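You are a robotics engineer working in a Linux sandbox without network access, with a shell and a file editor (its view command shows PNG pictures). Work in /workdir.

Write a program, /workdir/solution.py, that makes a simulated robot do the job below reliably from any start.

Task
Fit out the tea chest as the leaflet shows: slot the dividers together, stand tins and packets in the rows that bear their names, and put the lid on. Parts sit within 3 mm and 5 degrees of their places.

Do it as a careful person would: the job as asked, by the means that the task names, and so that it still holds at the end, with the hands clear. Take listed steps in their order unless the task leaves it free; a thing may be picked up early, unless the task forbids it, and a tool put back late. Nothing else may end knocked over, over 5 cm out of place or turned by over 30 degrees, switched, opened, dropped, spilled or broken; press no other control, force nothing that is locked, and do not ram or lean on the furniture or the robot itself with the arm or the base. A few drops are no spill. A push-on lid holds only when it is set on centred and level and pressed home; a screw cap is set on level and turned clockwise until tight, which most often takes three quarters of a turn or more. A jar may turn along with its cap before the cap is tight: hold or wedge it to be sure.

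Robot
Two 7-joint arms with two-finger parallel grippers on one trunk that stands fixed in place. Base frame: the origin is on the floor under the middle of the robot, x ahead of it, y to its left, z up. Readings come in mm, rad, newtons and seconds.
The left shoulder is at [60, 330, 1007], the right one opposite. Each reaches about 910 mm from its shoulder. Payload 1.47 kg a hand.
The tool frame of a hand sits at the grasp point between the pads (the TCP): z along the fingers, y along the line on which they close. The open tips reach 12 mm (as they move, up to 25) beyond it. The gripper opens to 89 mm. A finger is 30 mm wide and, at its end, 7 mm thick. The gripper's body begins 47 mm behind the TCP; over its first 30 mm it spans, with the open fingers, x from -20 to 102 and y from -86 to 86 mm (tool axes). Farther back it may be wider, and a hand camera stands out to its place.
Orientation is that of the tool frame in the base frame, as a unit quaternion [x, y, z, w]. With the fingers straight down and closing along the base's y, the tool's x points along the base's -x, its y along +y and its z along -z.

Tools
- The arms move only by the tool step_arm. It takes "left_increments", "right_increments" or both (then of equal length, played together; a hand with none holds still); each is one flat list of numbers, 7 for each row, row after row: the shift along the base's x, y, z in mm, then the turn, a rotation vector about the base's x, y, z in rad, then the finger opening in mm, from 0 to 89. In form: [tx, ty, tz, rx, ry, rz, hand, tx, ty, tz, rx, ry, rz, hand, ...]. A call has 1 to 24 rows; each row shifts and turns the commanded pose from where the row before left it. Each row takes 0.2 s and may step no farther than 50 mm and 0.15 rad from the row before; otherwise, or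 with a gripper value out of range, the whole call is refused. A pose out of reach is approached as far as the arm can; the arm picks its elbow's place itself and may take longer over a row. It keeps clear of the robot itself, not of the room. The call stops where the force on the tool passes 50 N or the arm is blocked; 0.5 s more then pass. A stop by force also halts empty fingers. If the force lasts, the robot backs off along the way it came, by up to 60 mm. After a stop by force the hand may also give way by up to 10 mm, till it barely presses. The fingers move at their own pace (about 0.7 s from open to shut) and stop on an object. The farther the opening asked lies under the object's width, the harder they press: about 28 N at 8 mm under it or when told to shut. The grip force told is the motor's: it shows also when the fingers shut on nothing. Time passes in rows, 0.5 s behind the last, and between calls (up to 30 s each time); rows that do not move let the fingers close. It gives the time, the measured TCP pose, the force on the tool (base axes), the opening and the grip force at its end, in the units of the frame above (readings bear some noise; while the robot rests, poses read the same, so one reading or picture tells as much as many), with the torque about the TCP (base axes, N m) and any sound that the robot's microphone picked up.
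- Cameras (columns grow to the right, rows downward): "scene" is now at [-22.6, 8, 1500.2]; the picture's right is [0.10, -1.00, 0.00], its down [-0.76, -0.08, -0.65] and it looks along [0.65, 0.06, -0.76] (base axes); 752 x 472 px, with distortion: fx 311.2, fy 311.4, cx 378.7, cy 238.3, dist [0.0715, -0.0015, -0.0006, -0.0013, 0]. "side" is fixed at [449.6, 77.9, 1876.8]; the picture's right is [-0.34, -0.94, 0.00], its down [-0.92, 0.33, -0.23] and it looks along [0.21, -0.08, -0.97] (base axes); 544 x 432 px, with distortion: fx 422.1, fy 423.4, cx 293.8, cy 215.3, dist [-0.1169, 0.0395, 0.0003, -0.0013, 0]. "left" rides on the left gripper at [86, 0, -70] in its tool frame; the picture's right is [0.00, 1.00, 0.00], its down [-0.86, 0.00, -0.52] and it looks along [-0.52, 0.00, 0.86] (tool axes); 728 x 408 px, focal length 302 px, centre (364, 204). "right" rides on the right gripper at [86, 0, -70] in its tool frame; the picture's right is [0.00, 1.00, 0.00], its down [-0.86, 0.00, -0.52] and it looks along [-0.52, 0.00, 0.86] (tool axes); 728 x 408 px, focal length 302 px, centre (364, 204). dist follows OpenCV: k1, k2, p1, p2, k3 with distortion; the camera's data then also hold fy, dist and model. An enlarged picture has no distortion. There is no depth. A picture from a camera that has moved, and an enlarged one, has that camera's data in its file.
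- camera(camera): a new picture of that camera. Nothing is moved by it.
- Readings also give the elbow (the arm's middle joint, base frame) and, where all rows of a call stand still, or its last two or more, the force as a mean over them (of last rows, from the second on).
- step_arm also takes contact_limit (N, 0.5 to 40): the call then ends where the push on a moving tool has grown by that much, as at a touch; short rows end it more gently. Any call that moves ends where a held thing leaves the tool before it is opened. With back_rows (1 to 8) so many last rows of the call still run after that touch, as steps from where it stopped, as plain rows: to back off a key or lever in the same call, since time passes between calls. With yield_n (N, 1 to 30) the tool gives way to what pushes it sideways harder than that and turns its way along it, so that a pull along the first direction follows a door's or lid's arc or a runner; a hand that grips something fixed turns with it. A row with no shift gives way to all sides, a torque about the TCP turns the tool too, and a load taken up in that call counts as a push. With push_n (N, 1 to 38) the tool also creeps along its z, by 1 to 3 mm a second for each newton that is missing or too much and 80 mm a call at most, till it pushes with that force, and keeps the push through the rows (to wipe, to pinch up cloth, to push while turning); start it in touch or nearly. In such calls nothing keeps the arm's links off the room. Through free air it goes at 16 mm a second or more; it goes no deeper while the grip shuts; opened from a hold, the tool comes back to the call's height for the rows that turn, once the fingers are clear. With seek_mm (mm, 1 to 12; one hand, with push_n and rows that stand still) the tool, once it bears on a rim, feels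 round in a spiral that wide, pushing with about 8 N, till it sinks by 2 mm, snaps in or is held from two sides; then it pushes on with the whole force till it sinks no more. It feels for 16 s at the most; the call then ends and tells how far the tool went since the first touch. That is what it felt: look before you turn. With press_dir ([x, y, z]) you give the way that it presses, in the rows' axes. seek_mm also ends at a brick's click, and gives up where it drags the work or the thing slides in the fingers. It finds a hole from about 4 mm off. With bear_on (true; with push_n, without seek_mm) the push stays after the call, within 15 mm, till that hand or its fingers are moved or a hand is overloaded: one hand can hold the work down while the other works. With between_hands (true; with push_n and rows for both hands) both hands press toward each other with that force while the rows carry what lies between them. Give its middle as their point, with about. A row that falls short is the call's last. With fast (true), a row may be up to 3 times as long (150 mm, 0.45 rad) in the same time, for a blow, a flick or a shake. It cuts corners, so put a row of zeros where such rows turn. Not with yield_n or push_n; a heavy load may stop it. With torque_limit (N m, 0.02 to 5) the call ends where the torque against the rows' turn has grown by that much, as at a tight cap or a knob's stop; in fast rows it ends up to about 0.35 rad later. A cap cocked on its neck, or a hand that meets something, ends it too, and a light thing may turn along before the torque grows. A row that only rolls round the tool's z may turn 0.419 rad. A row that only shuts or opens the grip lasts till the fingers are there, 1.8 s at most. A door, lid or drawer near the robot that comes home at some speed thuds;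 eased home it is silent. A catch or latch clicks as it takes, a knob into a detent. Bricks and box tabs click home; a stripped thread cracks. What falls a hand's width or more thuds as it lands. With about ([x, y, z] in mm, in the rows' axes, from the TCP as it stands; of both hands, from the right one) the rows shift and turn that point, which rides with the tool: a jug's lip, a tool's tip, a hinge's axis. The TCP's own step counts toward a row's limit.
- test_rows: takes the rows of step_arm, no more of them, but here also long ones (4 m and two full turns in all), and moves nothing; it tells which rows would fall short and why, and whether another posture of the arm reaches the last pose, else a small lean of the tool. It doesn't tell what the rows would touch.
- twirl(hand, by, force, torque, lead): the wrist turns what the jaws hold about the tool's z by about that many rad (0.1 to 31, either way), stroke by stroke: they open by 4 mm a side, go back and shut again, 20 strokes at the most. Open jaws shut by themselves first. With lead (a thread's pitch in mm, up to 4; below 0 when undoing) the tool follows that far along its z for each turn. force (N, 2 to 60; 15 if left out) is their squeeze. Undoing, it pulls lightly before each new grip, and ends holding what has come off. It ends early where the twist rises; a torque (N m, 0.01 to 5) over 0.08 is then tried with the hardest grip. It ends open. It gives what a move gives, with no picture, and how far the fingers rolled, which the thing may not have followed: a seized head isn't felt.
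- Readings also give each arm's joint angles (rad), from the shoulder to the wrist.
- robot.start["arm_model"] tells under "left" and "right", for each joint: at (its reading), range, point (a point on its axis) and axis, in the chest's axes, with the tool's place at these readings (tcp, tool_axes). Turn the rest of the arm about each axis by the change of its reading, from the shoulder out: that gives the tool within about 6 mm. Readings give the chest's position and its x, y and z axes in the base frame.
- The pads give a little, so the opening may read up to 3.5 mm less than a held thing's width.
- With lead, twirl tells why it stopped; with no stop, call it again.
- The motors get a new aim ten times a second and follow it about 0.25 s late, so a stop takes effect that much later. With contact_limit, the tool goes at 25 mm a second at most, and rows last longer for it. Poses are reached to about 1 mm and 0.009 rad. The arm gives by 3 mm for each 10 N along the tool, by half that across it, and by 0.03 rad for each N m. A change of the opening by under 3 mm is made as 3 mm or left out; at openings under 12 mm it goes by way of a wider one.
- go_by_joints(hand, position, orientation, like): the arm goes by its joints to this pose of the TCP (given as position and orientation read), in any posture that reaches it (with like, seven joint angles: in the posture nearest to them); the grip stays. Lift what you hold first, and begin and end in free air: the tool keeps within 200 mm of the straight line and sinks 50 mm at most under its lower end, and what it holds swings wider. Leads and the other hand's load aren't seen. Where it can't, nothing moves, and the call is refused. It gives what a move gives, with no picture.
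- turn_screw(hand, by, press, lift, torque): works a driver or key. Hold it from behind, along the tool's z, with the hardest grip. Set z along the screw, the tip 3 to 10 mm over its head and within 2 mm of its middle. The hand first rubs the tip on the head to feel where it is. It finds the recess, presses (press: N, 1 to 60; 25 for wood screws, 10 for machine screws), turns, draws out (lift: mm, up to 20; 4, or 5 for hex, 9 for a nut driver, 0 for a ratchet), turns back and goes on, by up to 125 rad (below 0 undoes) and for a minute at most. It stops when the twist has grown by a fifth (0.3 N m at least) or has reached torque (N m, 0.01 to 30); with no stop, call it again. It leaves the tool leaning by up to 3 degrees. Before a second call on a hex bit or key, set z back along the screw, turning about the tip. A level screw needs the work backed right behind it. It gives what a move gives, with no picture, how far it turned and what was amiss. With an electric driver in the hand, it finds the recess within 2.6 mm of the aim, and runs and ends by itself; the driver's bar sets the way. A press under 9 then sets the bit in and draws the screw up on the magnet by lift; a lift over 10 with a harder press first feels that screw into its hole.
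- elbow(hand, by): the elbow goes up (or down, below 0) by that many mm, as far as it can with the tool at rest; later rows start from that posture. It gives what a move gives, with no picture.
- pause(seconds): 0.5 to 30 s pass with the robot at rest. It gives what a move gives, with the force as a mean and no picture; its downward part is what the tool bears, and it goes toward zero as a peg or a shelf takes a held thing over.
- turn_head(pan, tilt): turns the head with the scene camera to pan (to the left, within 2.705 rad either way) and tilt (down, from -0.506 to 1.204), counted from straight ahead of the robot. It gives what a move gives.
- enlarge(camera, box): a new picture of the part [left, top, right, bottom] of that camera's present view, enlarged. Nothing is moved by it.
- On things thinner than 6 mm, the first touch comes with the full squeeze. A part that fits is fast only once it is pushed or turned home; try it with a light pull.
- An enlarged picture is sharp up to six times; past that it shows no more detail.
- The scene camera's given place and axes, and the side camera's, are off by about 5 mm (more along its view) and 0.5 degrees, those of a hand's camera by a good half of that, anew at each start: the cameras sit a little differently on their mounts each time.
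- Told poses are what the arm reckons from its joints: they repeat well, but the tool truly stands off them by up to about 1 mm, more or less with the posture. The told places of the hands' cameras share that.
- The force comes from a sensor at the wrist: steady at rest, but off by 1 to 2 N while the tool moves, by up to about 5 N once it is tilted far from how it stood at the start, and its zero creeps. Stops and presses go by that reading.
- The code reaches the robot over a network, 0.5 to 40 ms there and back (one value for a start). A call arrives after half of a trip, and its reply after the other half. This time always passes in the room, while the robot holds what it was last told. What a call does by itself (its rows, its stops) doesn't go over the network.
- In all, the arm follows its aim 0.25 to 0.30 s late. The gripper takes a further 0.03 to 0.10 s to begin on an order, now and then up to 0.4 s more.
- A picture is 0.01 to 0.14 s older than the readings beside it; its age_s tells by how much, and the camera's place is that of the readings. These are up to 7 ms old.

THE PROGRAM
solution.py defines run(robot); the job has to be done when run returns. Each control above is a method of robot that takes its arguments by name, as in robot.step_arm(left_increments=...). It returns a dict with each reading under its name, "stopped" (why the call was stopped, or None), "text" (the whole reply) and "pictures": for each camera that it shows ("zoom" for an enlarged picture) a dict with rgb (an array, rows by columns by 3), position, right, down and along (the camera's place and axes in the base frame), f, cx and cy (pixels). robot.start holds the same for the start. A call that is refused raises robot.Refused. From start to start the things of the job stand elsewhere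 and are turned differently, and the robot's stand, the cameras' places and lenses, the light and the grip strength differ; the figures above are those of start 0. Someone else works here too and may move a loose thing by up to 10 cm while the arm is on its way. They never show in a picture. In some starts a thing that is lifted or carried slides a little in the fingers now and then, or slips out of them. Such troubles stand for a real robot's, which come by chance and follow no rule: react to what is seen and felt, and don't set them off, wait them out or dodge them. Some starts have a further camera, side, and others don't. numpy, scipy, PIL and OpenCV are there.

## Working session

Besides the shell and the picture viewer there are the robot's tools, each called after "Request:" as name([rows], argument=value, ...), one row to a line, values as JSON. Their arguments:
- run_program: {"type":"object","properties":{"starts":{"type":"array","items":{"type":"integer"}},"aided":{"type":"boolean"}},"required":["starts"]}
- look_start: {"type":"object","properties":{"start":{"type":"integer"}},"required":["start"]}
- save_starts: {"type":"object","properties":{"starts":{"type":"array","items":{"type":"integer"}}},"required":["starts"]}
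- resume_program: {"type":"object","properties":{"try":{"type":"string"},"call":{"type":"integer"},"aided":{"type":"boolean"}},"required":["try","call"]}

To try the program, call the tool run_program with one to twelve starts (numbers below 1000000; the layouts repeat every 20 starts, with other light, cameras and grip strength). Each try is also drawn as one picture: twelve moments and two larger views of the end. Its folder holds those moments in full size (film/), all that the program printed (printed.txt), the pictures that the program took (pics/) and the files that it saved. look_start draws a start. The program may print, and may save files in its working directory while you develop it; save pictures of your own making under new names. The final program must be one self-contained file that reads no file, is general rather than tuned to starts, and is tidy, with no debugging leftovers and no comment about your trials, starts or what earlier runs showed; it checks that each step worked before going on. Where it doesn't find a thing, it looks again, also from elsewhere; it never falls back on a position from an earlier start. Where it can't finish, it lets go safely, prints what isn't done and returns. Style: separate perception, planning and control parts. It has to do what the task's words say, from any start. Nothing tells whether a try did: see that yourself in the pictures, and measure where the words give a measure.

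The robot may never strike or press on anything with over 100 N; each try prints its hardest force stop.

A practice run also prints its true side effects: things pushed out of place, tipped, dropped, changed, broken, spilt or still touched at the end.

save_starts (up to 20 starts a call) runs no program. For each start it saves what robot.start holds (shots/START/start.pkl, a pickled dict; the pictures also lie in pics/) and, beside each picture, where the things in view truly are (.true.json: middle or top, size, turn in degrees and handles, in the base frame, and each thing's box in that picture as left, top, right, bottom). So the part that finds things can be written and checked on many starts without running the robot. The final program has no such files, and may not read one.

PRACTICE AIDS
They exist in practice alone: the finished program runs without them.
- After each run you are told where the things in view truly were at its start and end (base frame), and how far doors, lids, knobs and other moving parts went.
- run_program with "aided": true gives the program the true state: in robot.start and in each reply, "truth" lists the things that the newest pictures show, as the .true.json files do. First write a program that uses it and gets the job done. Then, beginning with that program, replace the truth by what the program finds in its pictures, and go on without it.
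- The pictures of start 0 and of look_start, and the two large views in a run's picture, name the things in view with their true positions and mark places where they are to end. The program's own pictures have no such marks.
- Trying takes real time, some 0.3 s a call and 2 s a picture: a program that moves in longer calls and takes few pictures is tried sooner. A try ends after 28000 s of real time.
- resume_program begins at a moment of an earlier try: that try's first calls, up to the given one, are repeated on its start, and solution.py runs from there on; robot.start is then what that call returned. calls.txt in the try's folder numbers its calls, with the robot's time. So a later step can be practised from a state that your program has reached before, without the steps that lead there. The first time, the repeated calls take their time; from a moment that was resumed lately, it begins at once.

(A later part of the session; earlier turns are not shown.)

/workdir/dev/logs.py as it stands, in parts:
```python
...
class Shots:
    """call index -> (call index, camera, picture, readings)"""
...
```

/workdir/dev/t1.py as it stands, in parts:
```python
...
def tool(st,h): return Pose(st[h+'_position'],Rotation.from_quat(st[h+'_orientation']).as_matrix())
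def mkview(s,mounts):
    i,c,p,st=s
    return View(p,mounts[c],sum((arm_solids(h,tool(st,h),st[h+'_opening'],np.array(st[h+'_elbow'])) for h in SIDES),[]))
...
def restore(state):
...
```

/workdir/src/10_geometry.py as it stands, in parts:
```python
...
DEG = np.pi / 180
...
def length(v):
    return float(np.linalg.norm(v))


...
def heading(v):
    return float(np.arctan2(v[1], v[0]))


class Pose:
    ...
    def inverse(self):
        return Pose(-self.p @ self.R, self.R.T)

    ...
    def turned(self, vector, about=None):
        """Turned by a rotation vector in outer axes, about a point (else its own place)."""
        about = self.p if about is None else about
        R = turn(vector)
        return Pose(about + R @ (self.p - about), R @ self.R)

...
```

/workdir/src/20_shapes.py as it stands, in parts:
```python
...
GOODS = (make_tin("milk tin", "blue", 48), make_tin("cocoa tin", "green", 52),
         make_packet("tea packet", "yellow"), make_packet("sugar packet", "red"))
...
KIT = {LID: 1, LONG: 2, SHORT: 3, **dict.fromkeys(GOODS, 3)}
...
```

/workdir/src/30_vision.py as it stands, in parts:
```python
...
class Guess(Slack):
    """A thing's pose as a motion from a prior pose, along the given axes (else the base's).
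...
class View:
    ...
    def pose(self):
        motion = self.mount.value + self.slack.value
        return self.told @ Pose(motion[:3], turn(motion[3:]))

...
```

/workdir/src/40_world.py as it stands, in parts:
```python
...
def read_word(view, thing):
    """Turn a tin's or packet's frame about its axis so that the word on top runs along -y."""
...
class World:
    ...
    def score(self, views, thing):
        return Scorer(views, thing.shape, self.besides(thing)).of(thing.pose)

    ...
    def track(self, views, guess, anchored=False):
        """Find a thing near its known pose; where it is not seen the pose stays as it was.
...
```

```bash
cd /workdir; ./mk; cat > dev/margins.py <<'E'
import sys,glob,re,numpy as np
res={}
for f in sorted(glob.glob('/workdir/runs/'+sys.argv[1]+'*')):
    sv=False
    for l in open(f+'/notes.txt'):
        if 'SURVEYED' in l: sv=False
        elif 'SURVEY' in l: sv=True
        m=re.match(r'\[(\d+)\]\s+track (.{3,6}?) +n(\d) ([\d.]+)',l)
        if m and not sv: res.setdefault((m[2],m[3]),[]).append((float(m[4]),f.split('start')[-1]+':'+m[1]))
for k,x in sorted(res.items()): print(k,len(x),'med',np.median([a for a,b in x]),sorted(x)[:7])
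E
python3 dev/margins.py 012
cat > dev/t14.py <<'E'
exec(open('/workdir/dev/t1.py').read())
out=[]
for f in sorted(glob.glob('/workdir/runs/012*')):
    S=Shots(f.split('/')[-1]); row=[]
    for c in sorted(S.at):
        if S.log[c][0]=='camera' and c>25 and S.at[c][0]!='scene':
            W,m=restore(S.log[c+1][2]['state']); T=tool(S[c][3],S[c][1])
            th=min([t for t in W.things if t.shape in KIT],key=lambda t:length(t.pose.p-T.p))
            if th.shape not in GOODS: continue
            W1,_=restore(S.log[c][2]['state']); k=[i for i,t in enumerate(W.things) if t is th][0]
            if len(W1.things)!=len(W.things): continue
            v=mkview(S[c],m)
            if W1.things[k].held:
                th.pose=T@tool(S.log[c+1][2],S[c][1]).inverse()@th.pose if 0 else W1.things[k].pose
                W.track([v],Guess(th,[2,.4,2],[.7,3,.7],T.R,T((0,0,18))))
            if W.score([v],th)<.4: continue
            tr=min(S.log[c][2]['truth'],key=lambda t:length(t['centre']-th.pose.p))
            th.pose=th.pose.turned(th.pose.z*(np.random.rand()*6.28 if th.shape.is_round else np.random.randint(4)*np.pi/2)); p=th.pose
            read_word(v,th)
            e=(heading(th.pose.x)/DEG-tr['yaw']-90+180)%360-180
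            row.append('--' if th.pose is p else f'{e:.0f}'+('' if abs(e)<8 else f'({th.shape.name[0]}{c})'))
    print(f[-8:],' '.join(row))
E
python3 dev/t14.py
```

```text
1849 solution.py
('chest', '1') 332 med 0.71 [(0.37, '102:450'), (0.38, '102:450'), (0.39, '102:454'), (0.39, '102:454'), (0.43, '4:436'), (0.43, '4:436'), (0.45, '104:439')]
('cocoa', '1') 82 med 0.83 [(0.58, '103:318'), (0.63, '103:331'), (0.66, '104:330'), (0.66, '106:333'), (0.67, '4:327'), (0.68, '1:325'), (0.69, '102:338')]
('lid', '1') 9 med 0.77 [(0.58, '102:444'), (0.73, '3:437'), (0.74, '104:433'), (0.76, '103:441'), (0.77, '1:438'), (0.79, '2:433'), (0.81, '4:430')]
('lid', '2') 6 med 0.81 [(0.62, '4:442'), (0.8, '103:453'), (0.81, '106:450'), (0.81, '2:446'), (0.83, '1:451'), (0.83, '3:450')]
('lid', '3') 21 med 0.82 [(0.75, '102:452'), (0.76, '106:446'), (0.78, '104:445'), (0.79, '104:441'), (0.8, '103:471'), (0.8, '1:447'), (0.81, '102:456')]
('long d', '1') 24 med 0.71 [(0.15, '105:86'), (0.19, '105:111'), (0.24, '105:95'), (0.25, '105:103'), (0.44, '105:25'), (0.54, '105:33'), (0.67, '102:79')]
('long d', '3') 38 med 0.77 [(0.71, '103:124'), (0.72, '102:124'), (0.72, '102:92'), (0.72, '106:127'), (0.73, '104:42'), (0.73, '1:41'), (0.74, '103:91')]
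('milk t', '1') 82 med 0.84 [(0.0, '107:266'), (0.6, '102:280'), (0.6, '103:288'), (0.66, '104:288'), (0.66, '106:290'), (0.68, '1:281'), (0.7, '102:294')]
('short', '1') 27 med 0.78 [(0.58, '102:174'), (0.58, '102:220'), (0.63, '4:214'), (0.64, '102:127'), (0.67, '1:212'), (0.68, '103:217'), (0.68, '107:207')]
('short', '3') 54 med 0.72 [(0.62, '102:232'), (0.62, '103:229'), (0.62, '2:212'), (0.63, '104:215'), (0.64, '102:186'), (0.64, '103:169'), (0.64, '104:185')]
('sugar', '1') 85 med 0.86 [(0.26, '103:388'), (0.55, '102:422'), (0.56, '103:419'), (0.64, '1:404'), (0.65, '103:406'), (0.69, '106:417'), (0.7, '2:425')]
('tea pa', '1') 82 med 0.85 [(0.0, '1:355'), (0.53, '103:359'), (0.61, '2:344'), (0.61, '3:349'), (0.64, '106:359'), (0.66, '102:366'), (0.66, '107:367')]
2_start1 -3 -1 -3 -2 -1 -2 -2 -1 -3 -- -- -- -0 -1 -- -0 -0 -0 0 0 -0 0 -- 0 -0 0 0 0 0 0 -0 -0 -0 -0 0 -0 -0
start102 -1 -1 -0 -2 -1 -4 -3 -1 -1 -- -- -- -0 -0 0 -0 -0 -0 -0 0 0 0 0 0 0 -0 0 -0 0 0 -0 0 -- -0 0 -0 0
start103 -3 -2 -2 -2 -1 -3 -2 -1 -1 -- -- -- -1 -1 -1 -1 -1 -1 -0 -0 -0 -0 -0 -0 -0 -0 -- -0 -0 -1 -0 0 -0 -1 0 -0 -0
start104 -1 -1 -2 -1 -1 -3 -2 -1 -2 -- -- -- -0 0 -0 -0 -1 -1 0 0 -0 0 -0 1 0 0 1 0 1 0 0 0 -0 0 0 0 0
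start105 
start106 -1 -1 -1 -3 -2 -1 -3 -3 -3 -5 -0 -- -1 -1 -- -2 -0 -- -0 -1 0 -0 -- -0 -0 -0 -0 -0 -0 -0 -0 -0 -0 -0 -0 -0 16(c470)
start107 -3 -1 -3 -2 -0 -4 -9(m286) -2 -2 -- -- -- 1 -12(c327) -1 -- -13(c341) -0 -- -0 0 -0 -0 -- -0 -0 0 0 0 0 0 0 -0 0 0 -0 0 0
2_start2 -2 -1 -3 -2 -1 -2 -3 -1 -2 -- -- -- -0 -0 -0 -0 0 0 0 0 0 -0 0 0 0 -1 0 0 1 -0 -0 0 -0 0 0 0 -0 3
2_start3 -3 -2 -3 -3 -1 -2 -1 -2 -3 -- -- -- -1 -0 -1 -0 -0 -0 -0 -0 -0 -0 0 0 -0 -0 -0 -0 0 0 -0 -0 0 -0 -0 -0 -0 -1
2_start4 -1 -2 -3 -3 -1 -3 -3 -1 -1 -- -- -- -1 -1 -1 -1 -0 -0 -0 -0 -0 -0 -0 -0 -0 -0 -0 -0 0 -0 -0 -0 -- -0 -0 -0 -0
```

```bash
cd /workdir; ls; wc -l src/*.py dev/*.py; cat mk
```

```text
dev
mk
nt
pics
rs
runs
shots
solution.py
src
start0
v
    12 src/00_head.py
    84 src/10_geometry.py
   242 src/20_shapes.py
   316 src/30_vision.py
   319 src/40_world.py
   218 src/50_planning.py
   174 src/60_control.py
   119 src/65_lookout.py
   187 src/70_skills.py
   101 src/80_job.py
    60 dev/base.py
    45 dev/core.py
    30 dev/e1.py
    30 dev/e2.py
    65 dev/e3.py
    76 dev/e4.py
     7 dev/ed.py
    22 dev/logs.py
    23 dev/m1.py
    74 dev/m2.py
    10 dev/margins.py
     8 dev/mont.py
    20 dev/reach.py
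    24 dev/replay.py
    77 dev/shim.py
    18 dev/slips.py
    29 dev/t1.py
     8 dev/t10.py
    22 dev/t11.py
     9 dev/t12.py
    27 dev/t13.py
    22 dev/t14.py
    22 dev/t2.py
    28 dev/t3.py
    20 dev/t4.py
    26 dev/t5.py
    16 dev/t6.py
     7 dev/t7.py
    21 dev/t8.py
     9 dev/t9.py
  2627 total
#!/bin/bash
cd /workdir; if [ "$1" = final ]; then cat src/*.py > solution.py; else cat src/*.py dev/shim.py > solution.py; fi; python3 -c "import solution" && wc -l solution.py
```

```bash
cd /workdir; cat src/00_head.py src/10_geometry.py src/20_shapes.py
```

```text
"""Fit out the tea chest: two long and three short dividers, twelve tins and packets, the lid.

Parts of this file: geometry, shapes, perception, planning, control, and the job itself.
Lengths are in mm, forces in N, angles in rad unless a name or a comment says degrees.
"""
import functools
import itertools

import cv2
import numpy as np
from scipy.spatial.transform import Rotation


# ======================================================================================
# Geometry
# ======================================================================================

X, Y, Z = np.eye(3)
DEG = np.pi / 180


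def unit(v):
    v = np.asarray(v, float)
    return v / np.maximum(np.linalg.norm(v, axis=-1, keepdims=True), 1e-12)


def length(v):
    return float(np.linalg.norm(v))


def turn(vector):
    """The rotation matrix (or matrices) of a rotation vector (or vectors)."""
    return Rotation.from_rotvec(vector).as_matrix()


def turn_of(matrix):
    return Rotation.from_matrix(matrix).as_rotvec()


def angle(a, b):
    return float(np.arccos(np.clip(unit(a) @ unit(b), -1, 1)))


def heading(v):
    return float(np.arctan2(v[1], v[0]))


class Pose:
    """A place p and axes R (as columns). Calling it maps own points to outer ones."""

    def __init__(self, p=(0, 0, 0), R=None):
        self.p = np.array(p, float)
        self.R = np.eye(3) if R is None else np.array(R, float)

    def __call__(self, points):
        return np.asarray(points, float) @ self.R.T + self.p

    def __matmul__(self, other):
        return Pose(self(other.p), self.R @ other.R)

    def __add__(self, shift):
        return Pose(self.p + shift, self.R)

    def inverse(self):
        return Pose(-self.p @ self.R, self.R.T)

    def local(self, points):
        return (np.asarray(points, float) - self.p) @ self.R

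    def turned(self, vector, about=None):
        """Turned by a rotation vector in outer axes, about a point (else its own place)."""
        about = self.p if about is None else about
        R = turn(vector)
        return Pose(about + R @ (self.p - about), R @ self.R)

    def turn_to(self, other):
        return turn_of(other.R @ self.R.T)

    def toward(self, other, share):
        return self.turned(share * self.turn_to(other)) + share * (other.p - self.p)

    x = property(lambda self: self.R[:, 0])
    y = property(lambda self: self.R[:, 1])
    z = property(lambda self: self.R[:, 2])


def level_pose(p, yaw=0.0):
    return Pose(p, turn(yaw * Z))


def axes_from(z, x):
    """Axes with this z, and x as near as can be to the given one."""
    z = unit(z)
    y = unit(np.cross(z, x))
    return np.column_stack([np.cross(y, z), y, z])


# ======================================================================================
# Shapes: the parts of the kit and the robot's own body
# ======================================================================================

# Colours as (hue in degrees, hue tolerance, least saturation).
COLOURS = {"blue": (222, 24, 0.25), "green": (115, 45, 0.28),
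           "yellow": (46, 11, 0.70), "red": (0, 11, 0.58),
           "pale wood": (35, 9, 0.30), "red wood": (18, 9, 0.45)}

BOARD_TINT = np.array([1.32, 1.0, 0.665])     # red, green and blue of the board under the kit

CELL = 66.0                     # pitch of the chest's cells
FLOOR = 8.0                     # heights over the chest's underside
LEDGE = 15.0
RIM = 34.0
INNER = (96.0, 129.0)           # half sizes of the chest's inside
OUTER = (112.0, 145.0)          # half sizes of its base, and of the lid
STRIP = (-99.0, 27.0)           # the rows' colour strips on the front wall: x, half length
ROWS = CELL * np.array([1.5, 0.5, -0.5, -1.5])
KNOB = (70.0, 13.5)             # the head of the lid's knob: height over the lid's foot, radius


def block(x, y, z):
    """A box as its low and high corner. Each side is a range, or a half size."""
    spans = [sorted(s) if np.ndim(s) else (-s, s) for s in (x, y, z)]
    return np.array(spans, float).T


def block_distance(blocks, points):
    out = np.maximum(blocks[:, None, 0] - points, points - blocks[:, None, 1])
    return (np.linalg.norm(np.maximum(out, 0), axis=2) + np.minimum(out.max(2), 0)).min(0)


def rectangle(hx, hy, cx=0.0, cy=0.0):
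    return np.array([(-hx, -hy), (hx, -hy), (hx, hy), (-hx, hy)]) + (cx, cy)


def circle(radius, corners=36):
    angles = np.arange(corners) * 2 * np.pi / corners
    return radius / np.cos(np.pi / corners) * np.column_stack([np.cos(angles), np.sin(angles)])


def outward(outline):
    """The outward normals of the sides of an anticlockwise outline."""
    sides = unit(np.roll(outline, -1, 0) - outline)
    return np.column_stack([sides[:, 1], -sides[:, 0], np.zeros(len(sides))])


def loop(outline, z, face=None, side=1):
    """Edges round an outline at height z, between its sides and a level face.

    An edge is (start, end, normal, other normal, seen only as a silhouette).
    """
    corners = np.column_stack([outline, np.full(len(outline), z)])
    return [(a, b, side * n if side else face, side * n if face is None else face, False)
            for a, b, n in zip(corners, np.roll(corners, -1, 0), outward(outline))]


def uprights(outline, low, high, smooth=False):
    normals = outward(outline)
    return [(np.array([*c, low]), np.array([*c, high]), n, m, smooth)
            for c, n, m in zip(outline, normals, np.roll(normals, 1, 0))]


def prism(outline, half):
    return loop(outline, half, Z) + loop(outline, -half, -Z) + uprights(outline, -half, half)


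def box_surface(box, spacing, share=1.0):
    """Points on the faces of a box, and their normals."""
    middle, half = box.mean(0), (box[1] - box[0]) / 2
    ticks = [np.linspace(-share * h, share * h, int(np.ceil(2 * h / spacing)) + 1) for h in half]
    faces = [(middle + point, side * np.eye(3)[k]) for k in range(3) for side in (-1, 1)
             for point in itertools.product(*ticks[:k], [side * half[k]], *ticks[k + 1:])]
    return tuple(map(np.array, zip(*faces)))


class Shape:
    """A kind of part: points along its edges, solid blocks and, maybe, a coloured skin."""

    def __init__(self, name, half, edges, blocks=None, colour=None, is_round=False):
        self.name, self.half, self.colour, self.is_round = name, np.array(half), colour, is_round
        self.blocks = np.array([block(*half)] if blocks is None else blocks)
        self.hull, self.convex = self.blocks, blocks is None
        self.radius = length(self.half)
        self.corners = np.array(list(itertools.product(
            *zip(self.blocks[:, 0].min(0), self.blocks[:, 1].max(0)))))
        self.core = np.concatenate([box_surface(box, 12, 0.6)[0] for box in self.blocks])
        rows = []
        for start, end, normal, other, smooth in edges:
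            size = length(end - start)
            count = max(1, round(size / (10 if smooth else np.clip(size / 35, 2.5, 6.0))))
            rows += [(start + (end - start) * (i + 0.5) / count, unit(end - start),
                      normal, other, smooth) for i in range(count)]
        rows = [rows[i] for i in np.random.default_rng(0).permutation(len(rows))]
        self.points, self.along, self.normal, self.other, self.smooth = map(np.array, zip(*rows))
        if is_round:
            ring = np.column_stack([unit(circle(1, 12)), np.zeros(12)])
            self.skin = np.concatenate([ring * 23 + h * half[2] * Z for h in (-0.3, 0.45, 0.75)]
                                       + [ring * r + half[2] * Z for r in (11, 17)])
            self.skin_normal = np.concatenate([ring] * 3 + [np.tile(Z, (24, 1))])
        elif colour:
            self.skin, self.skin_normal = box_surface(block(*half), 16, 0.75)


def make_chest():
    ix, iy = INNER
    edges = (loop(rectangle(ix, iy), RIM, Z, -1) + loop(rectangle(ix, iy), FLOOR, None, -1)
             + loop(rectangle(ix + 6, iy + 6), RIM, Z) + loop(rectangle(ix + 8, iy + 8), RIM - 2, Z)
             + loop(rectangle(ix + 8, iy + 8), LEDGE) + loop(rectangle(*OUTER), LEDGE, Z)
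             + loop(rectangle(*OUTER), 0) + uprights(rectangle(*OUTER), 0, LEDGE))
    blocks = [block(*OUTER, (0, FLOOR))]
    for side in (-1, 1):
        for width, top in ((6, RIM), (8, RIM - 2), (16, LEDGE)):
            blocks += [block((side * ix, side * (ix + width)), iy + width, (0, top)),
                       block(ix + width, (side * iy, side * (iy + width)), (0, top))]
        for x in (-39, -27, 27, 39):
            edges += loop(rectangle(1, 2, x, side * (iy - 2)), RIM, Z, 0)
    for y in ROWS:
        edges += loop(rectangle(3, STRIP[1], STRIP[0], y), RIM, Z, 0)
    return Shape("chest", (*OUTER, RIM), edges, blocks)


def make_lid():
    ox, oy = OUTER
    top, wall = 49.5, 7.0
    edges = (loop(rectangle(ox, oy), top, Z) + loop(rectangle(ox - wall, oy - wall), top, Z, -1)
             + loop(rectangle(ox, oy), 0) + loop(rectangle(ox - wall, oy - wall), 0, None, -1)
             + uprights(rectangle(ox, oy), 0, top))
    blocks = [block(KNOB[1], KNOB[1], (KNOB[0] - 5, KNOB[0] + 5))]
    for side in (-1, 1):
        blocks += [block((side * (ox - wall), side * ox), oy, (0, top)),
                   block(ox, (side * (oy - wall), side * oy), (0, top))]
    lid = Shape("lid", (ox, oy, top), edges, blocks)
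    lid.hull = np.array(blocks + [block(ox, oy, (top - 3, top))])      # with its clear pane
    return lid


def make_divider(name, colour, half_length, slots, slot_side, flare):
    """A board along x, 6 thick and 28 high, slotted half way from its upper or lower side."""
    half_slot, half_height = 3.4, 14.0
    outline = [(-half_length, half_height), (-half_length, -half_height)]
    for x in slots:
        notch = [(half_slot + flare, -half_height), (half_slot, 2 * flare - half_height)]
        notch = notch[:2 if flare else 1] + [(half_slot, 0)]
        outline += [(x - u, v) for u, v in notch] + [(x + u, v) for u, v in notch[::-1]]
    outline += [(half_length, -half_height), (half_length, half_height)]
    stand = turn(-slot_side * np.pi / 2 * X)
    edges = [(*(stand @ v for v in edge[:4]), False) for edge in prism(np.array(outline), 3.0)]
    ends = [-half_length, *(x + s * half_slot for x in slots for s in (-1, 1)), half_length]
    blocks = [block(half_length, 3, (0, -slot_side * half_height))]
    blocks += [block(span, 3, half_height) for span in zip(ends[::2], ends[1::2])]
    return Shape(name, (half_length, 3.0, half_height), edges, blocks, colour)


def band(outline, half_height):
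    """The edges of the printed band near the foot of a tin or packet."""
    return loop(outline, -0.64 * half_height) + loop(outline, -0.44 * half_height)


def make_tin(name, colour, height):
    top, rim, body = height / 2, circle(23.4), circle(23.0)
    edges = (loop(rim, top - 0.5, Z) + loop(circle(19.9), top, Z, 0) + loop(rim, 0.7 - top, -Z)
             + uprights(body, -top, top, smooth=True) + band(body, top))
    return Shape(name, (23.5, 23.5, top), edges, colour=colour, is_round=True)


def make_packet(name, colour):
    edges = prism(rectangle(21.7, 21.7), 24.7) + band(rectangle(22, 22), 25)
    return Shape(name, (22.0, 22.0, 25.0), edges, colour=colour)


CHEST = make_chest()
LID = make_lid()
LONG = make_divider("long divider", "pale wood", 128.5, (-CELL, 0, CELL), 1, 1.6)
SHORT = make_divider("short divider", "red wood", 95.2, (-CELL / 2, CELL / 2), -1, 0)
HOLDER = Shape("holder", (7.0, 9.6, 5.0), prism(rectangle(7, 9.6), 5),
               [block(7, (3.6, 9.6), 5), block(7, (-9.6, -3.6), 5)])
GOODS = (make_tin("milk tin", "blue", 48), make_tin("cocoa tin", "green", 52),
         make_packet("tea packet", "yellow"), make_packet("sugar packet", "red"))
DIVIDERS = (LONG, SHORT)
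KIT = {LID: 1, LONG: 2, SHORT: 3, **dict.fromkeys(GOODS, 3)}


class Thing:
    """A part and where it is."""

    def __init__(self, shape, pose):
        self.shape, self.pose = shape, pose
        self.held = False               # in a hand
        self.seated = False             # slotted home, and so a part of the chest

    @property
    def solid(self):
        return self.pose, self.shape.blocks

    @property
    def corners(self):
        return self.pose(self.shape.corners)

    def distance(self, points):
        """From each point to the thing; below zero inside it."""
        local = self.pose.local(points)
        if self.shape.is_round:
            local = np.column_stack([np.hypot(*local.T[:2]), 0 * local[:, 1], local[:, 2]])
        return block_distance(self.shape.hull, local)


SIDES = {"left": 1, "right": -1}
SHOULDER = {side: np.array([60.0, 330.0 * sign, 1007.0]) for side, sign in SIDES.items()}
EYE = Pose((86.4, 0.0, -70.4), axes_from((-0.518, 0, 0.855), Y))    # hand camera, tool frame


def fingertip(opening):
    """How far the finger tips reach beyond the TCP."""
    return float(np.sqrt(55.0 ** 2 - (opening / 2 - 8.6) ** 2) - 29.9)


def hand_blocks(opening):
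    """Fingers, gripper body, camera and wrist, in the tool frame."""
    tip, gap = fingertip(opening), opening / 2
    blocks = [block(20, 58 + 0.63 * gap, (-77, -47)), block(42, 64, (-250, -77)),
              block((70, 104), 20, (-104, -56)), block((-72, 80), 25, (-175, -104))]
    for side in (-1, 1):
        blocks += [block(15, (side * gap, side * (gap + 7)), (tip - 38, tip)),
                   block(9, (side * gap, side * (gap + 13)), (tip - 38, tip - 8)),
                   block(18, (side * (gap + 2), side * (gap + 24)), (-47, tip - 32)),
                   block(18, (side * (gap + 2), side * (gap + 42)), (-47, tip - 48))]
    return np.array(blocks)


def arm_solids(side, tool, opening, elbow):
    """The hand and, roughly, the links of an arm as solids."""
    flange = tool((0, 0, -247))
    wrist = flange + 76 * unit(np.cross(tool.z, np.cross(SHOULDER[side] - flange, tool.z)))
    solids = [(tool, hand_blocks(opening))]
    for a, b, width in ((SHOULDER[side], elbow, 55), (elbow, wrist, 58), (wrist, flange, 48)):
        link = Pose((a + b) / 2, axes_from(b - a, np.cross(b - a, Z) + 1e-3 * Y))
        solids.append((link, block(width, width, length(b - a) / 2 + 35)[None]))
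    return solids
```

```bash
cd /workdir; cat src/30_vision.py
```

```text
# ======================================================================================
# Perception I: fitting shapes to pictures
# ======================================================================================

ORIENTATIONS = 12               # bins for the direction of an edge in a picture
CHROMA = 2.0                    # how much more an edge in colour counts than one in brightness
GRAZE = 0.2                     # the sine of the flattest angle at which a face's edges are used


def ray_entry(eye, rays, solids, shrink=0.0):
    """For each ray, the multiple of it at which it first enters one of the solids."""
    first = np.full(len(rays), np.inf)
    directions = unit(rays)
    for pose, blocks in solids:
        low, high = blocks[:, 0].min(0), blocks[:, 1].max(0)
        to_middle = pose((low + high) / 2) - eye
        aside = to_middle @ to_middle - np.maximum(directions @ to_middle, 0) ** 2
        near = np.flatnonzero(aside < length(high - low) ** 2 / 4)
        if not len(near):
            continue
        origin, slope = pose.local(eye), 1 / (rays[near] @ pose.R + 1e-12)
        enter, leave = -np.inf, np.inf
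        for k in range(3):
            a = np.outer(blocks[:, 0, k] + shrink - origin[k], slope[:, k])
            b = np.outer(blocks[:, 1, k] - shrink - origin[k], slope[:, k])
            enter, leave = np.maximum(enter, np.minimum(a, b)), np.minimum(leave, np.maximum(a, b))
        enter = np.where((enter < leave) & (enter > 0), enter, np.inf).min(0)
        first[near] = np.minimum(first[near], enter)
    return first


class Slack:
    """An unknown small motion, shift then turn, with the spread (mm, degrees) it may have."""

    def __init__(self, shift, turning):
        self.sigma = np.r_[np.broadcast_to(shift, 3), np.broadcast_to(turning, 3) * DEG] + 1e-6
        self.value = np.zeros(6)

    def set(self, value):
        self.value = value


class Mount(Slack):
    """How a camera differs from its data: a small motion, and gains that undo its colour cast."""

    gains = np.ones(3, np.float32)


class Guess(Slack):
    """A thing's pose as a motion from a prior pose, along the given axes (else the base's).

    Riders are things that move along with it.
    """

    def __init__(self, thing, shift, turning, axes=None, about=None, riders=()):
        super().__init__(shift, turning)
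        self.thing, self.prior = thing, thing.pose
        self.axes = np.eye(3) if axes is None else axes
        self.about = thing.pose.p if about is None else about
        self.riders = {rider: thing.pose.inverse() @ rider.pose for rider in riders}

    def poses(self, values):
        R = turn(values[:, 3:] @ self.axes.T)
        p = self.about + R @ (self.prior.p - self.about) + values[:, :3] @ self.axes.T
        return p, R @ self.prior.R

    def set(self, value):
        self.value = value
        p, R = self.poses(value[None])
        self.thing.pose = Pose(p[0], R[0])
        for rider, local in self.riders.items():
            rider.pose = self.thing.pose @ local


class View:
    """A picture with its camera. The mount corrects the camera, the slack this picture alone."""

    def __init__(self, picture, mount, robot_solids):
        self.rgb = np.ascontiguousarray(picture["rgb"], np.uint8)
        self.size = np.array(self.rgb.shape[1::-1])
        self.f, self.centre = picture["f"], np.array([picture["cx"], picture["cy"]])
        axes = np.column_stack([picture["right"], picture["down"], picture["along"]])
        self.told = Pose(picture["position"], Rotation.from_matrix(axes).as_matrix())
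        self.mount, self.slack, self.robot_solids = mount, Slack(0, 0), robot_solids
        self.image = cv2.GaussianBlur(self.rgb.astype(np.float32), (0, 0), 0.7)
        self._distances, self._masks = None, {}

    @property
    def pose(self):
        motion = self.mount.value + self.slack.value
        return self.told @ Pose(motion[:3], turn(motion[3:]))

    def move_to(self, pose):
        motion = self.told.inverse() @ pose
        self.slack.value = np.r_[motion.p, turn_of(motion.R)] - self.mount.value

    def pixels(self, seen):
        return self.centre + self.f * seen[..., :2] / np.maximum(seen[..., 2:], 1e-3)

    def project(self, points):
        return self.pixels(self.pose.local(points))

    def rays(self, pixels):
        flat = (np.asarray(pixels, float) - self.centre) / self.f
        return np.concatenate([flat, np.ones_like(flat[..., :1])], -1) @ self.pose.R.T

    def on_plane(self, pixels, z):
        eye, rays = self.pose.p, self.rays(pixels)
        return eye + rays * ((z - eye[2]) / rays[..., 2:])

    def inside(self, pixels, margin=4):
        return ((pixels > margin) & (pixels < self.size - margin)).all(-1)

    def sample(self, image, pixels):
        at = (pixels - 0.5).astype(np.float32)
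        return cv2.remap(image, at[..., 0], at[..., 1], cv2.INTER_LINEAR,
                         borderMode=cv2.BORDER_REPLICATE)

    def mask(self, colour):
        if colour not in self._masks:
            hsv = cv2.cvtColor(self.image * self.mount.gains / 255, cv2.COLOR_RGB2HSV)
            hue, tolerance, saturation = COLOURS[colour]
            self._masks[colour] = ((abs((hsv[..., 0] - hue + 180) % 360 - 180) < tolerance)
                                   & (hsv[..., 1] > saturation) & (hsv[..., 2] > 0.08))
        return self._masks[colour]

    @property
    def distances(self):
        """For each direction, each pixel's distance to the nearest edge that runs that way."""
        if self._distances is None:
            smooth = cv2.GaussianBlur(self.image, (0, 0), 0.7)
            grey = smooth.mean(2, keepdims=True)
            smooth, gain = grey + CHROMA * (smooth - grey), 1 / (0.5 + grey / 200)
            gx, gy = (cv2.Sobel(smooth, -1, *d) * gain for d in ((1, 0), (0, 1)))
            xx, yy, xy = ((a * b).sum(2) for a, b in ((gx, gx), (gy, gy), (gx, gy)))
            across, strength = 0.5 * np.arctan2(2 * xy, xx - yy), np.sqrt(xx + yy)
            least = max(26.0, 2.6 * float(np.median(strength)))
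            edges = cv2.Canny((strength * np.cos(across)).astype(np.int16),
                              (strength * np.sin(across)).astype(np.int16),
                              least, 1.7 * least, L2gradient=True) > 0
            bins = (across + np.pi / 2) * ORIENTATIONS / np.pi
            gap = [abs((bins - k + ORIENTATIONS / 2) % ORIENTATIONS - ORIENTATIONS / 2)
                   for k in range(ORIENTATIONS)]
            self._distances = np.array([
                cv2.distanceTransform(np.uint8(~(edges & (g < 1.1))), cv2.DIST_L2, 3) for g in gap])
        return self._distances

    def depth_map(self, solids, step=4):
        """The depth at which each pixel meets the robot or one of these solids."""
        grid = np.stack(np.meshgrid(*(np.arange(step / 2, n + step, step) for n in self.size)), -1)
        depth = ray_entry(self.pose.p, self.rays(grid.reshape(-1, 2)), solids + self.robot_solids)
        return depth.reshape(grid.shape[:2]).repeat(step, 0).repeat(step, 1)

    def edge_offsets(self, pixels, normals, window):
        """How far along each normal the nearest strong edge lies, and its strength."""
        steps = np.arange(-np.ceil(window.max()) - 1, np.ceil(window.max()) + 1.01, 0.5)
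        across = pixels[:, None] + steps[:, None] * normals[:, None]
        tangents = normals[:, None, ::-1] * (-1, 1)
        profile = sum(self.sample(self.image, across + k * tangents) for k in (-1.5, 0, 1.5)) / 3
        slope = np.linalg.norm(profile[:, 2:] - profile[:, :-2], axis=2)
        before, here, after, steps = slope[:, :-2], slope[:, 1:-1], slope[:, 2:], steps[2:-2]
        peak = (here > before) & (here >= after) & (abs(steps) <= window[:, None])
        merit = peak * here * np.exp(-0.5 * (steps / (0.6 * window[:, None])) ** 2)
        best = np.arange(len(pixels)), merit.argmax(1)
        bend = np.minimum(before[best] - 2 * here[best] + after[best], -1e-6)
        offsets = steps[best[1]] + 0.25 * (before[best] - after[best]) / bend
        return np.where(peak[best], offsets, 0), peak[best] * here[best]


def facing(shape, eyes, count=None):
    """Which edge points show from eyes given in the shape's frame, and not just at a graze."""
    points = shape.points[:count]
    first, second = (eyes @ n.T - (points * n).sum(1) for n in (shape.normal[:count], shape.other[:count]))
    graze = GRAZE * np.linalg.norm(eyes, axis=-1, keepdims=True)
    return np.where(shape.smooth[:count], first * second < 0, np.maximum(first, second) > graze)


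def agreement(view, depth, shape, p, R, tolerance, count=300):
    """For poses p, R: how well the edges, and the colour, match; and how many points show."""
    camera = view.pose
    R, p = np.float32(camera.R.T @ R), np.float32(camera.local(p))
    eyes = -np.einsum("ni,nij->nj", p, R)

    def look_up(points, shown):
        seen = np.float32(points) @ R.transpose(0, 2, 1) + p[:, None]
        pixels = view.pixels(seen)
        shown = shown & view.inside(pixels) & (seen[..., 2] > 20)
        u, v = (np.where(shown, pixels[..., k], 0).astype(int) for k in (0, 1))
        return seen, u, v, shown & (depth[v, u] > seen[..., 2] - 3)

    seen, u, v, shown = look_up(shape.points[:count], facing(shape, eyes, count))
    along = np.float32(shape.along[:count]) @ R.transpose(0, 2, 1)
    du, dv = (along[..., k] * seen[..., 2] - seen[..., k] * along[..., 2] for k in (0, 1))
    bins = np.rint(np.arctan2(dv, du) * (ORIENTATIONS / np.pi)).astype(int) % ORIENTATIONS
    reach = np.maximum(tolerance * view.f / np.maximum(seen[..., 2], 20), 1.5) + 0.7
    match = np.clip(1.3 * (1 - view.distances[bins, v, u] / reach), 0, 1)
    sums = [(match * shown).sum(1), shown.sum(1), np.zeros(len(p)), np.zeros(len(p))]
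    if shape.colour:
        front = eyes @ shape.skin_normal.T > (shape.skin * shape.skin_normal).sum(1) + 30
        _, u, v, shown = look_up(shape.skin, front)
        sums[2:] = (view.mask(shape.colour)[v, u] & shown).sum(1), shown.sum(1)
    return np.array(sums, float)


class Scorer:
    """Rates poses of a shape against some views, with other things in the way."""

    def __init__(self, views, shape, others):
        self.views, self.shape = views, shape
        self.depths = [view.depth_map([thing.solid for thing in others]) for view in views]

    def sums(self, p, R, tolerance, count=300):
        return np.concatenate([
            sum(agreement(view, depth, self.shape, p[i:i + 1000], R[i:i + 1000], tolerance, count)
                for view, depth in zip(self.views, self.depths))
            for i in range(0, len(p), 1000)], 1)

    def __call__(self, p, R, tolerance, count=300):
        edges, shown, colour, skin = self.sums(p, R, tolerance, count)
        score = edges / (shown + 0.1 * min(count, len(self.shape.points)))
        return (score + colour / (skin + 4)) / 2 if self.shape.colour else score

    def of(self, pose):
        """The share of a pose's visible edges that the pictures bear out, if its colour shows."""
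        edges, shown, colour, skin = self.sums(pose.p[None], pose.R[None], 1.0, 900)[:, 0]
        return float(edges / (shown + 6) * min(1, 4 * (colour + 1) / (skin + 4)))


def search(scorer, guess, starts=None, draws=1200, keep=12):
    """Set a guess to the best pose within about twice its spread, from coarse to fine."""
    random = np.random.default_rng(1)
    reach = max(guess.sigma[:3].max(), guess.sigma[3:].max() * guess.thing.shape.radius * 0.6)
    best, share = np.zeros((1, 6)) if starts is None else starts, 1.0
    while True:
        tolerance = max(1.0, 0.6 * share * reach)
        values = best[random.integers(len(best), size=draws)]
        values = np.concatenate([best, values + share * guess.sigma * random.normal(size=(draws, 6))])
        score = scorer(*guess.poses(values), min(tolerance, 5.0))
        score -= 0.004 * ((values / guess.sigma) ** 2).sum(1)
        best = values[np.argsort(-score)[:keep]]
        if share * reach < 0.5:
            break
        share, draws = share * 0.55, max(300, draws // 2)
    guess.set(best[0])


def slide_along(scorer, guess):
    """Move a long thing lengthwise to where it fits best. Tells whether that is elsewhere."""
    values = np.tile(guess.value, (81, 1))
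    slides = np.linspace(-20, 20, 81)
    values[:, :3] += np.outer(slides, guess.thing.pose.x @ guess.axes)
    best = np.argmax(scorer(*guess.poses(values), 1.0, 900) - 0.012 * (abs(slides) > 1))
    if abs(slides[best]) > 1:
        guess.set(values[best])
    return abs(slides[best]) > 1


def edge_residuals(view, thing, others, window):
    """Edge points of a thing, their slopes (pixels per mm), offsets (pixels) and weights."""
    shape, pose, camera = thing.shape, thing.pose, view.pose
    points = pose(shape.points)
    seen = camera.local(points)
    use = facing(shape, pose.local(camera.p)) & view.inside(view.pixels(seen)) & (seen[:, 2] > 20)
    solids = [t.solid for t in others if t is not thing or not shape.convex] + view.robot_solids
    use[use] = ray_entry(camera.p, points[use] - camera.p, solids, shrink=0.3) > 1
    if not use.any():
        return None
    points, seen, along = points[use], seen[use], shape.along[use] @ pose.R.T @ camera.R
    across = np.cross(seen, along)
    across /= np.maximum(np.linalg.norm(across[:, :2], axis=1, keepdims=True), 1e-9)
    scale = view.f / seen[:, 2]
    offsets, strength = view.edge_offsets(view.pixels(seen), across[:, :2],
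                                          np.clip(window * scale, 1.6, 12))
    noise = np.hypot(0.25, 0.15 * scale)
    weights = np.clip(strength / 10 - 0.2, 0, 1) / (3 * noise) ** 2
    return points, across @ camera.R.T * scale[:, None], offsets, weights, noise + window * scale / 8


def fit(views, guesses, things, mounts=(), windows=(1.5, 1.2, 0.9, 0.7, 0.6)):
    """Refine the guesses, the views' slack and these camera mounts on the pictures' edges."""
    unknowns = [*guesses, *mounts, *(view.slack for view in views)]
    columns = {id(u): slice(6 * i, 6 * i + 6) for i, u in enumerate(unknowns)}
    sigma = np.concatenate([u.sigma for u in unknowns])
    fitted = [(guess, thing) for guess in guesses for thing in (guess.thing, *guess.riders)
              if thing is guess.thing or thing.seated]

    def motion(slopes, points, centre, axes):
        return np.hstack([slopes @ axes, np.cross(points - centre, slopes) @ axes])

    for window in windows:
        rows = []
        for view, (guess, thing) in itertools.product(views, fitted):
            found = edge_residuals(view, thing, things, window)
            if found is None:
                continue
            points, slopes = found[:2]
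            jacobian = np.zeros((len(points), len(sigma)))
            pivot = guess.about + guess.axes @ guess.value[:3]
            jacobian[:, columns[id(guess)]] = motion(slopes, points, pivot, guess.axes)
            for unknown in (view.slack, view.mount):
                if id(unknown) in columns:
                    jacobian[:, columns[id(unknown)]] = -motion(slopes, points, view.pose.p, view.pose.R)
            rows.append((jacobian * sigma, *found[2:]))
        if not rows:
            return
        jacobian, offsets, weights, usual = map(np.concatenate, zip(*rows))
        so_far = np.concatenate([u.value for u in unknowns]) / sigma
        step = np.zeros(len(sigma))
        for _ in range(4):
            robust = weights / (1 + ((offsets - jacobian @ step) / usual) ** 2)
            weighted = jacobian.T * robust
            step = np.linalg.solve(weighted @ jacobian + np.eye(len(sigma)), weighted @ offsets - so_far)
        for unknown in unknowns:
            unknown.set(unknown.value + (step * sigma)[columns[id(unknown)]])
```

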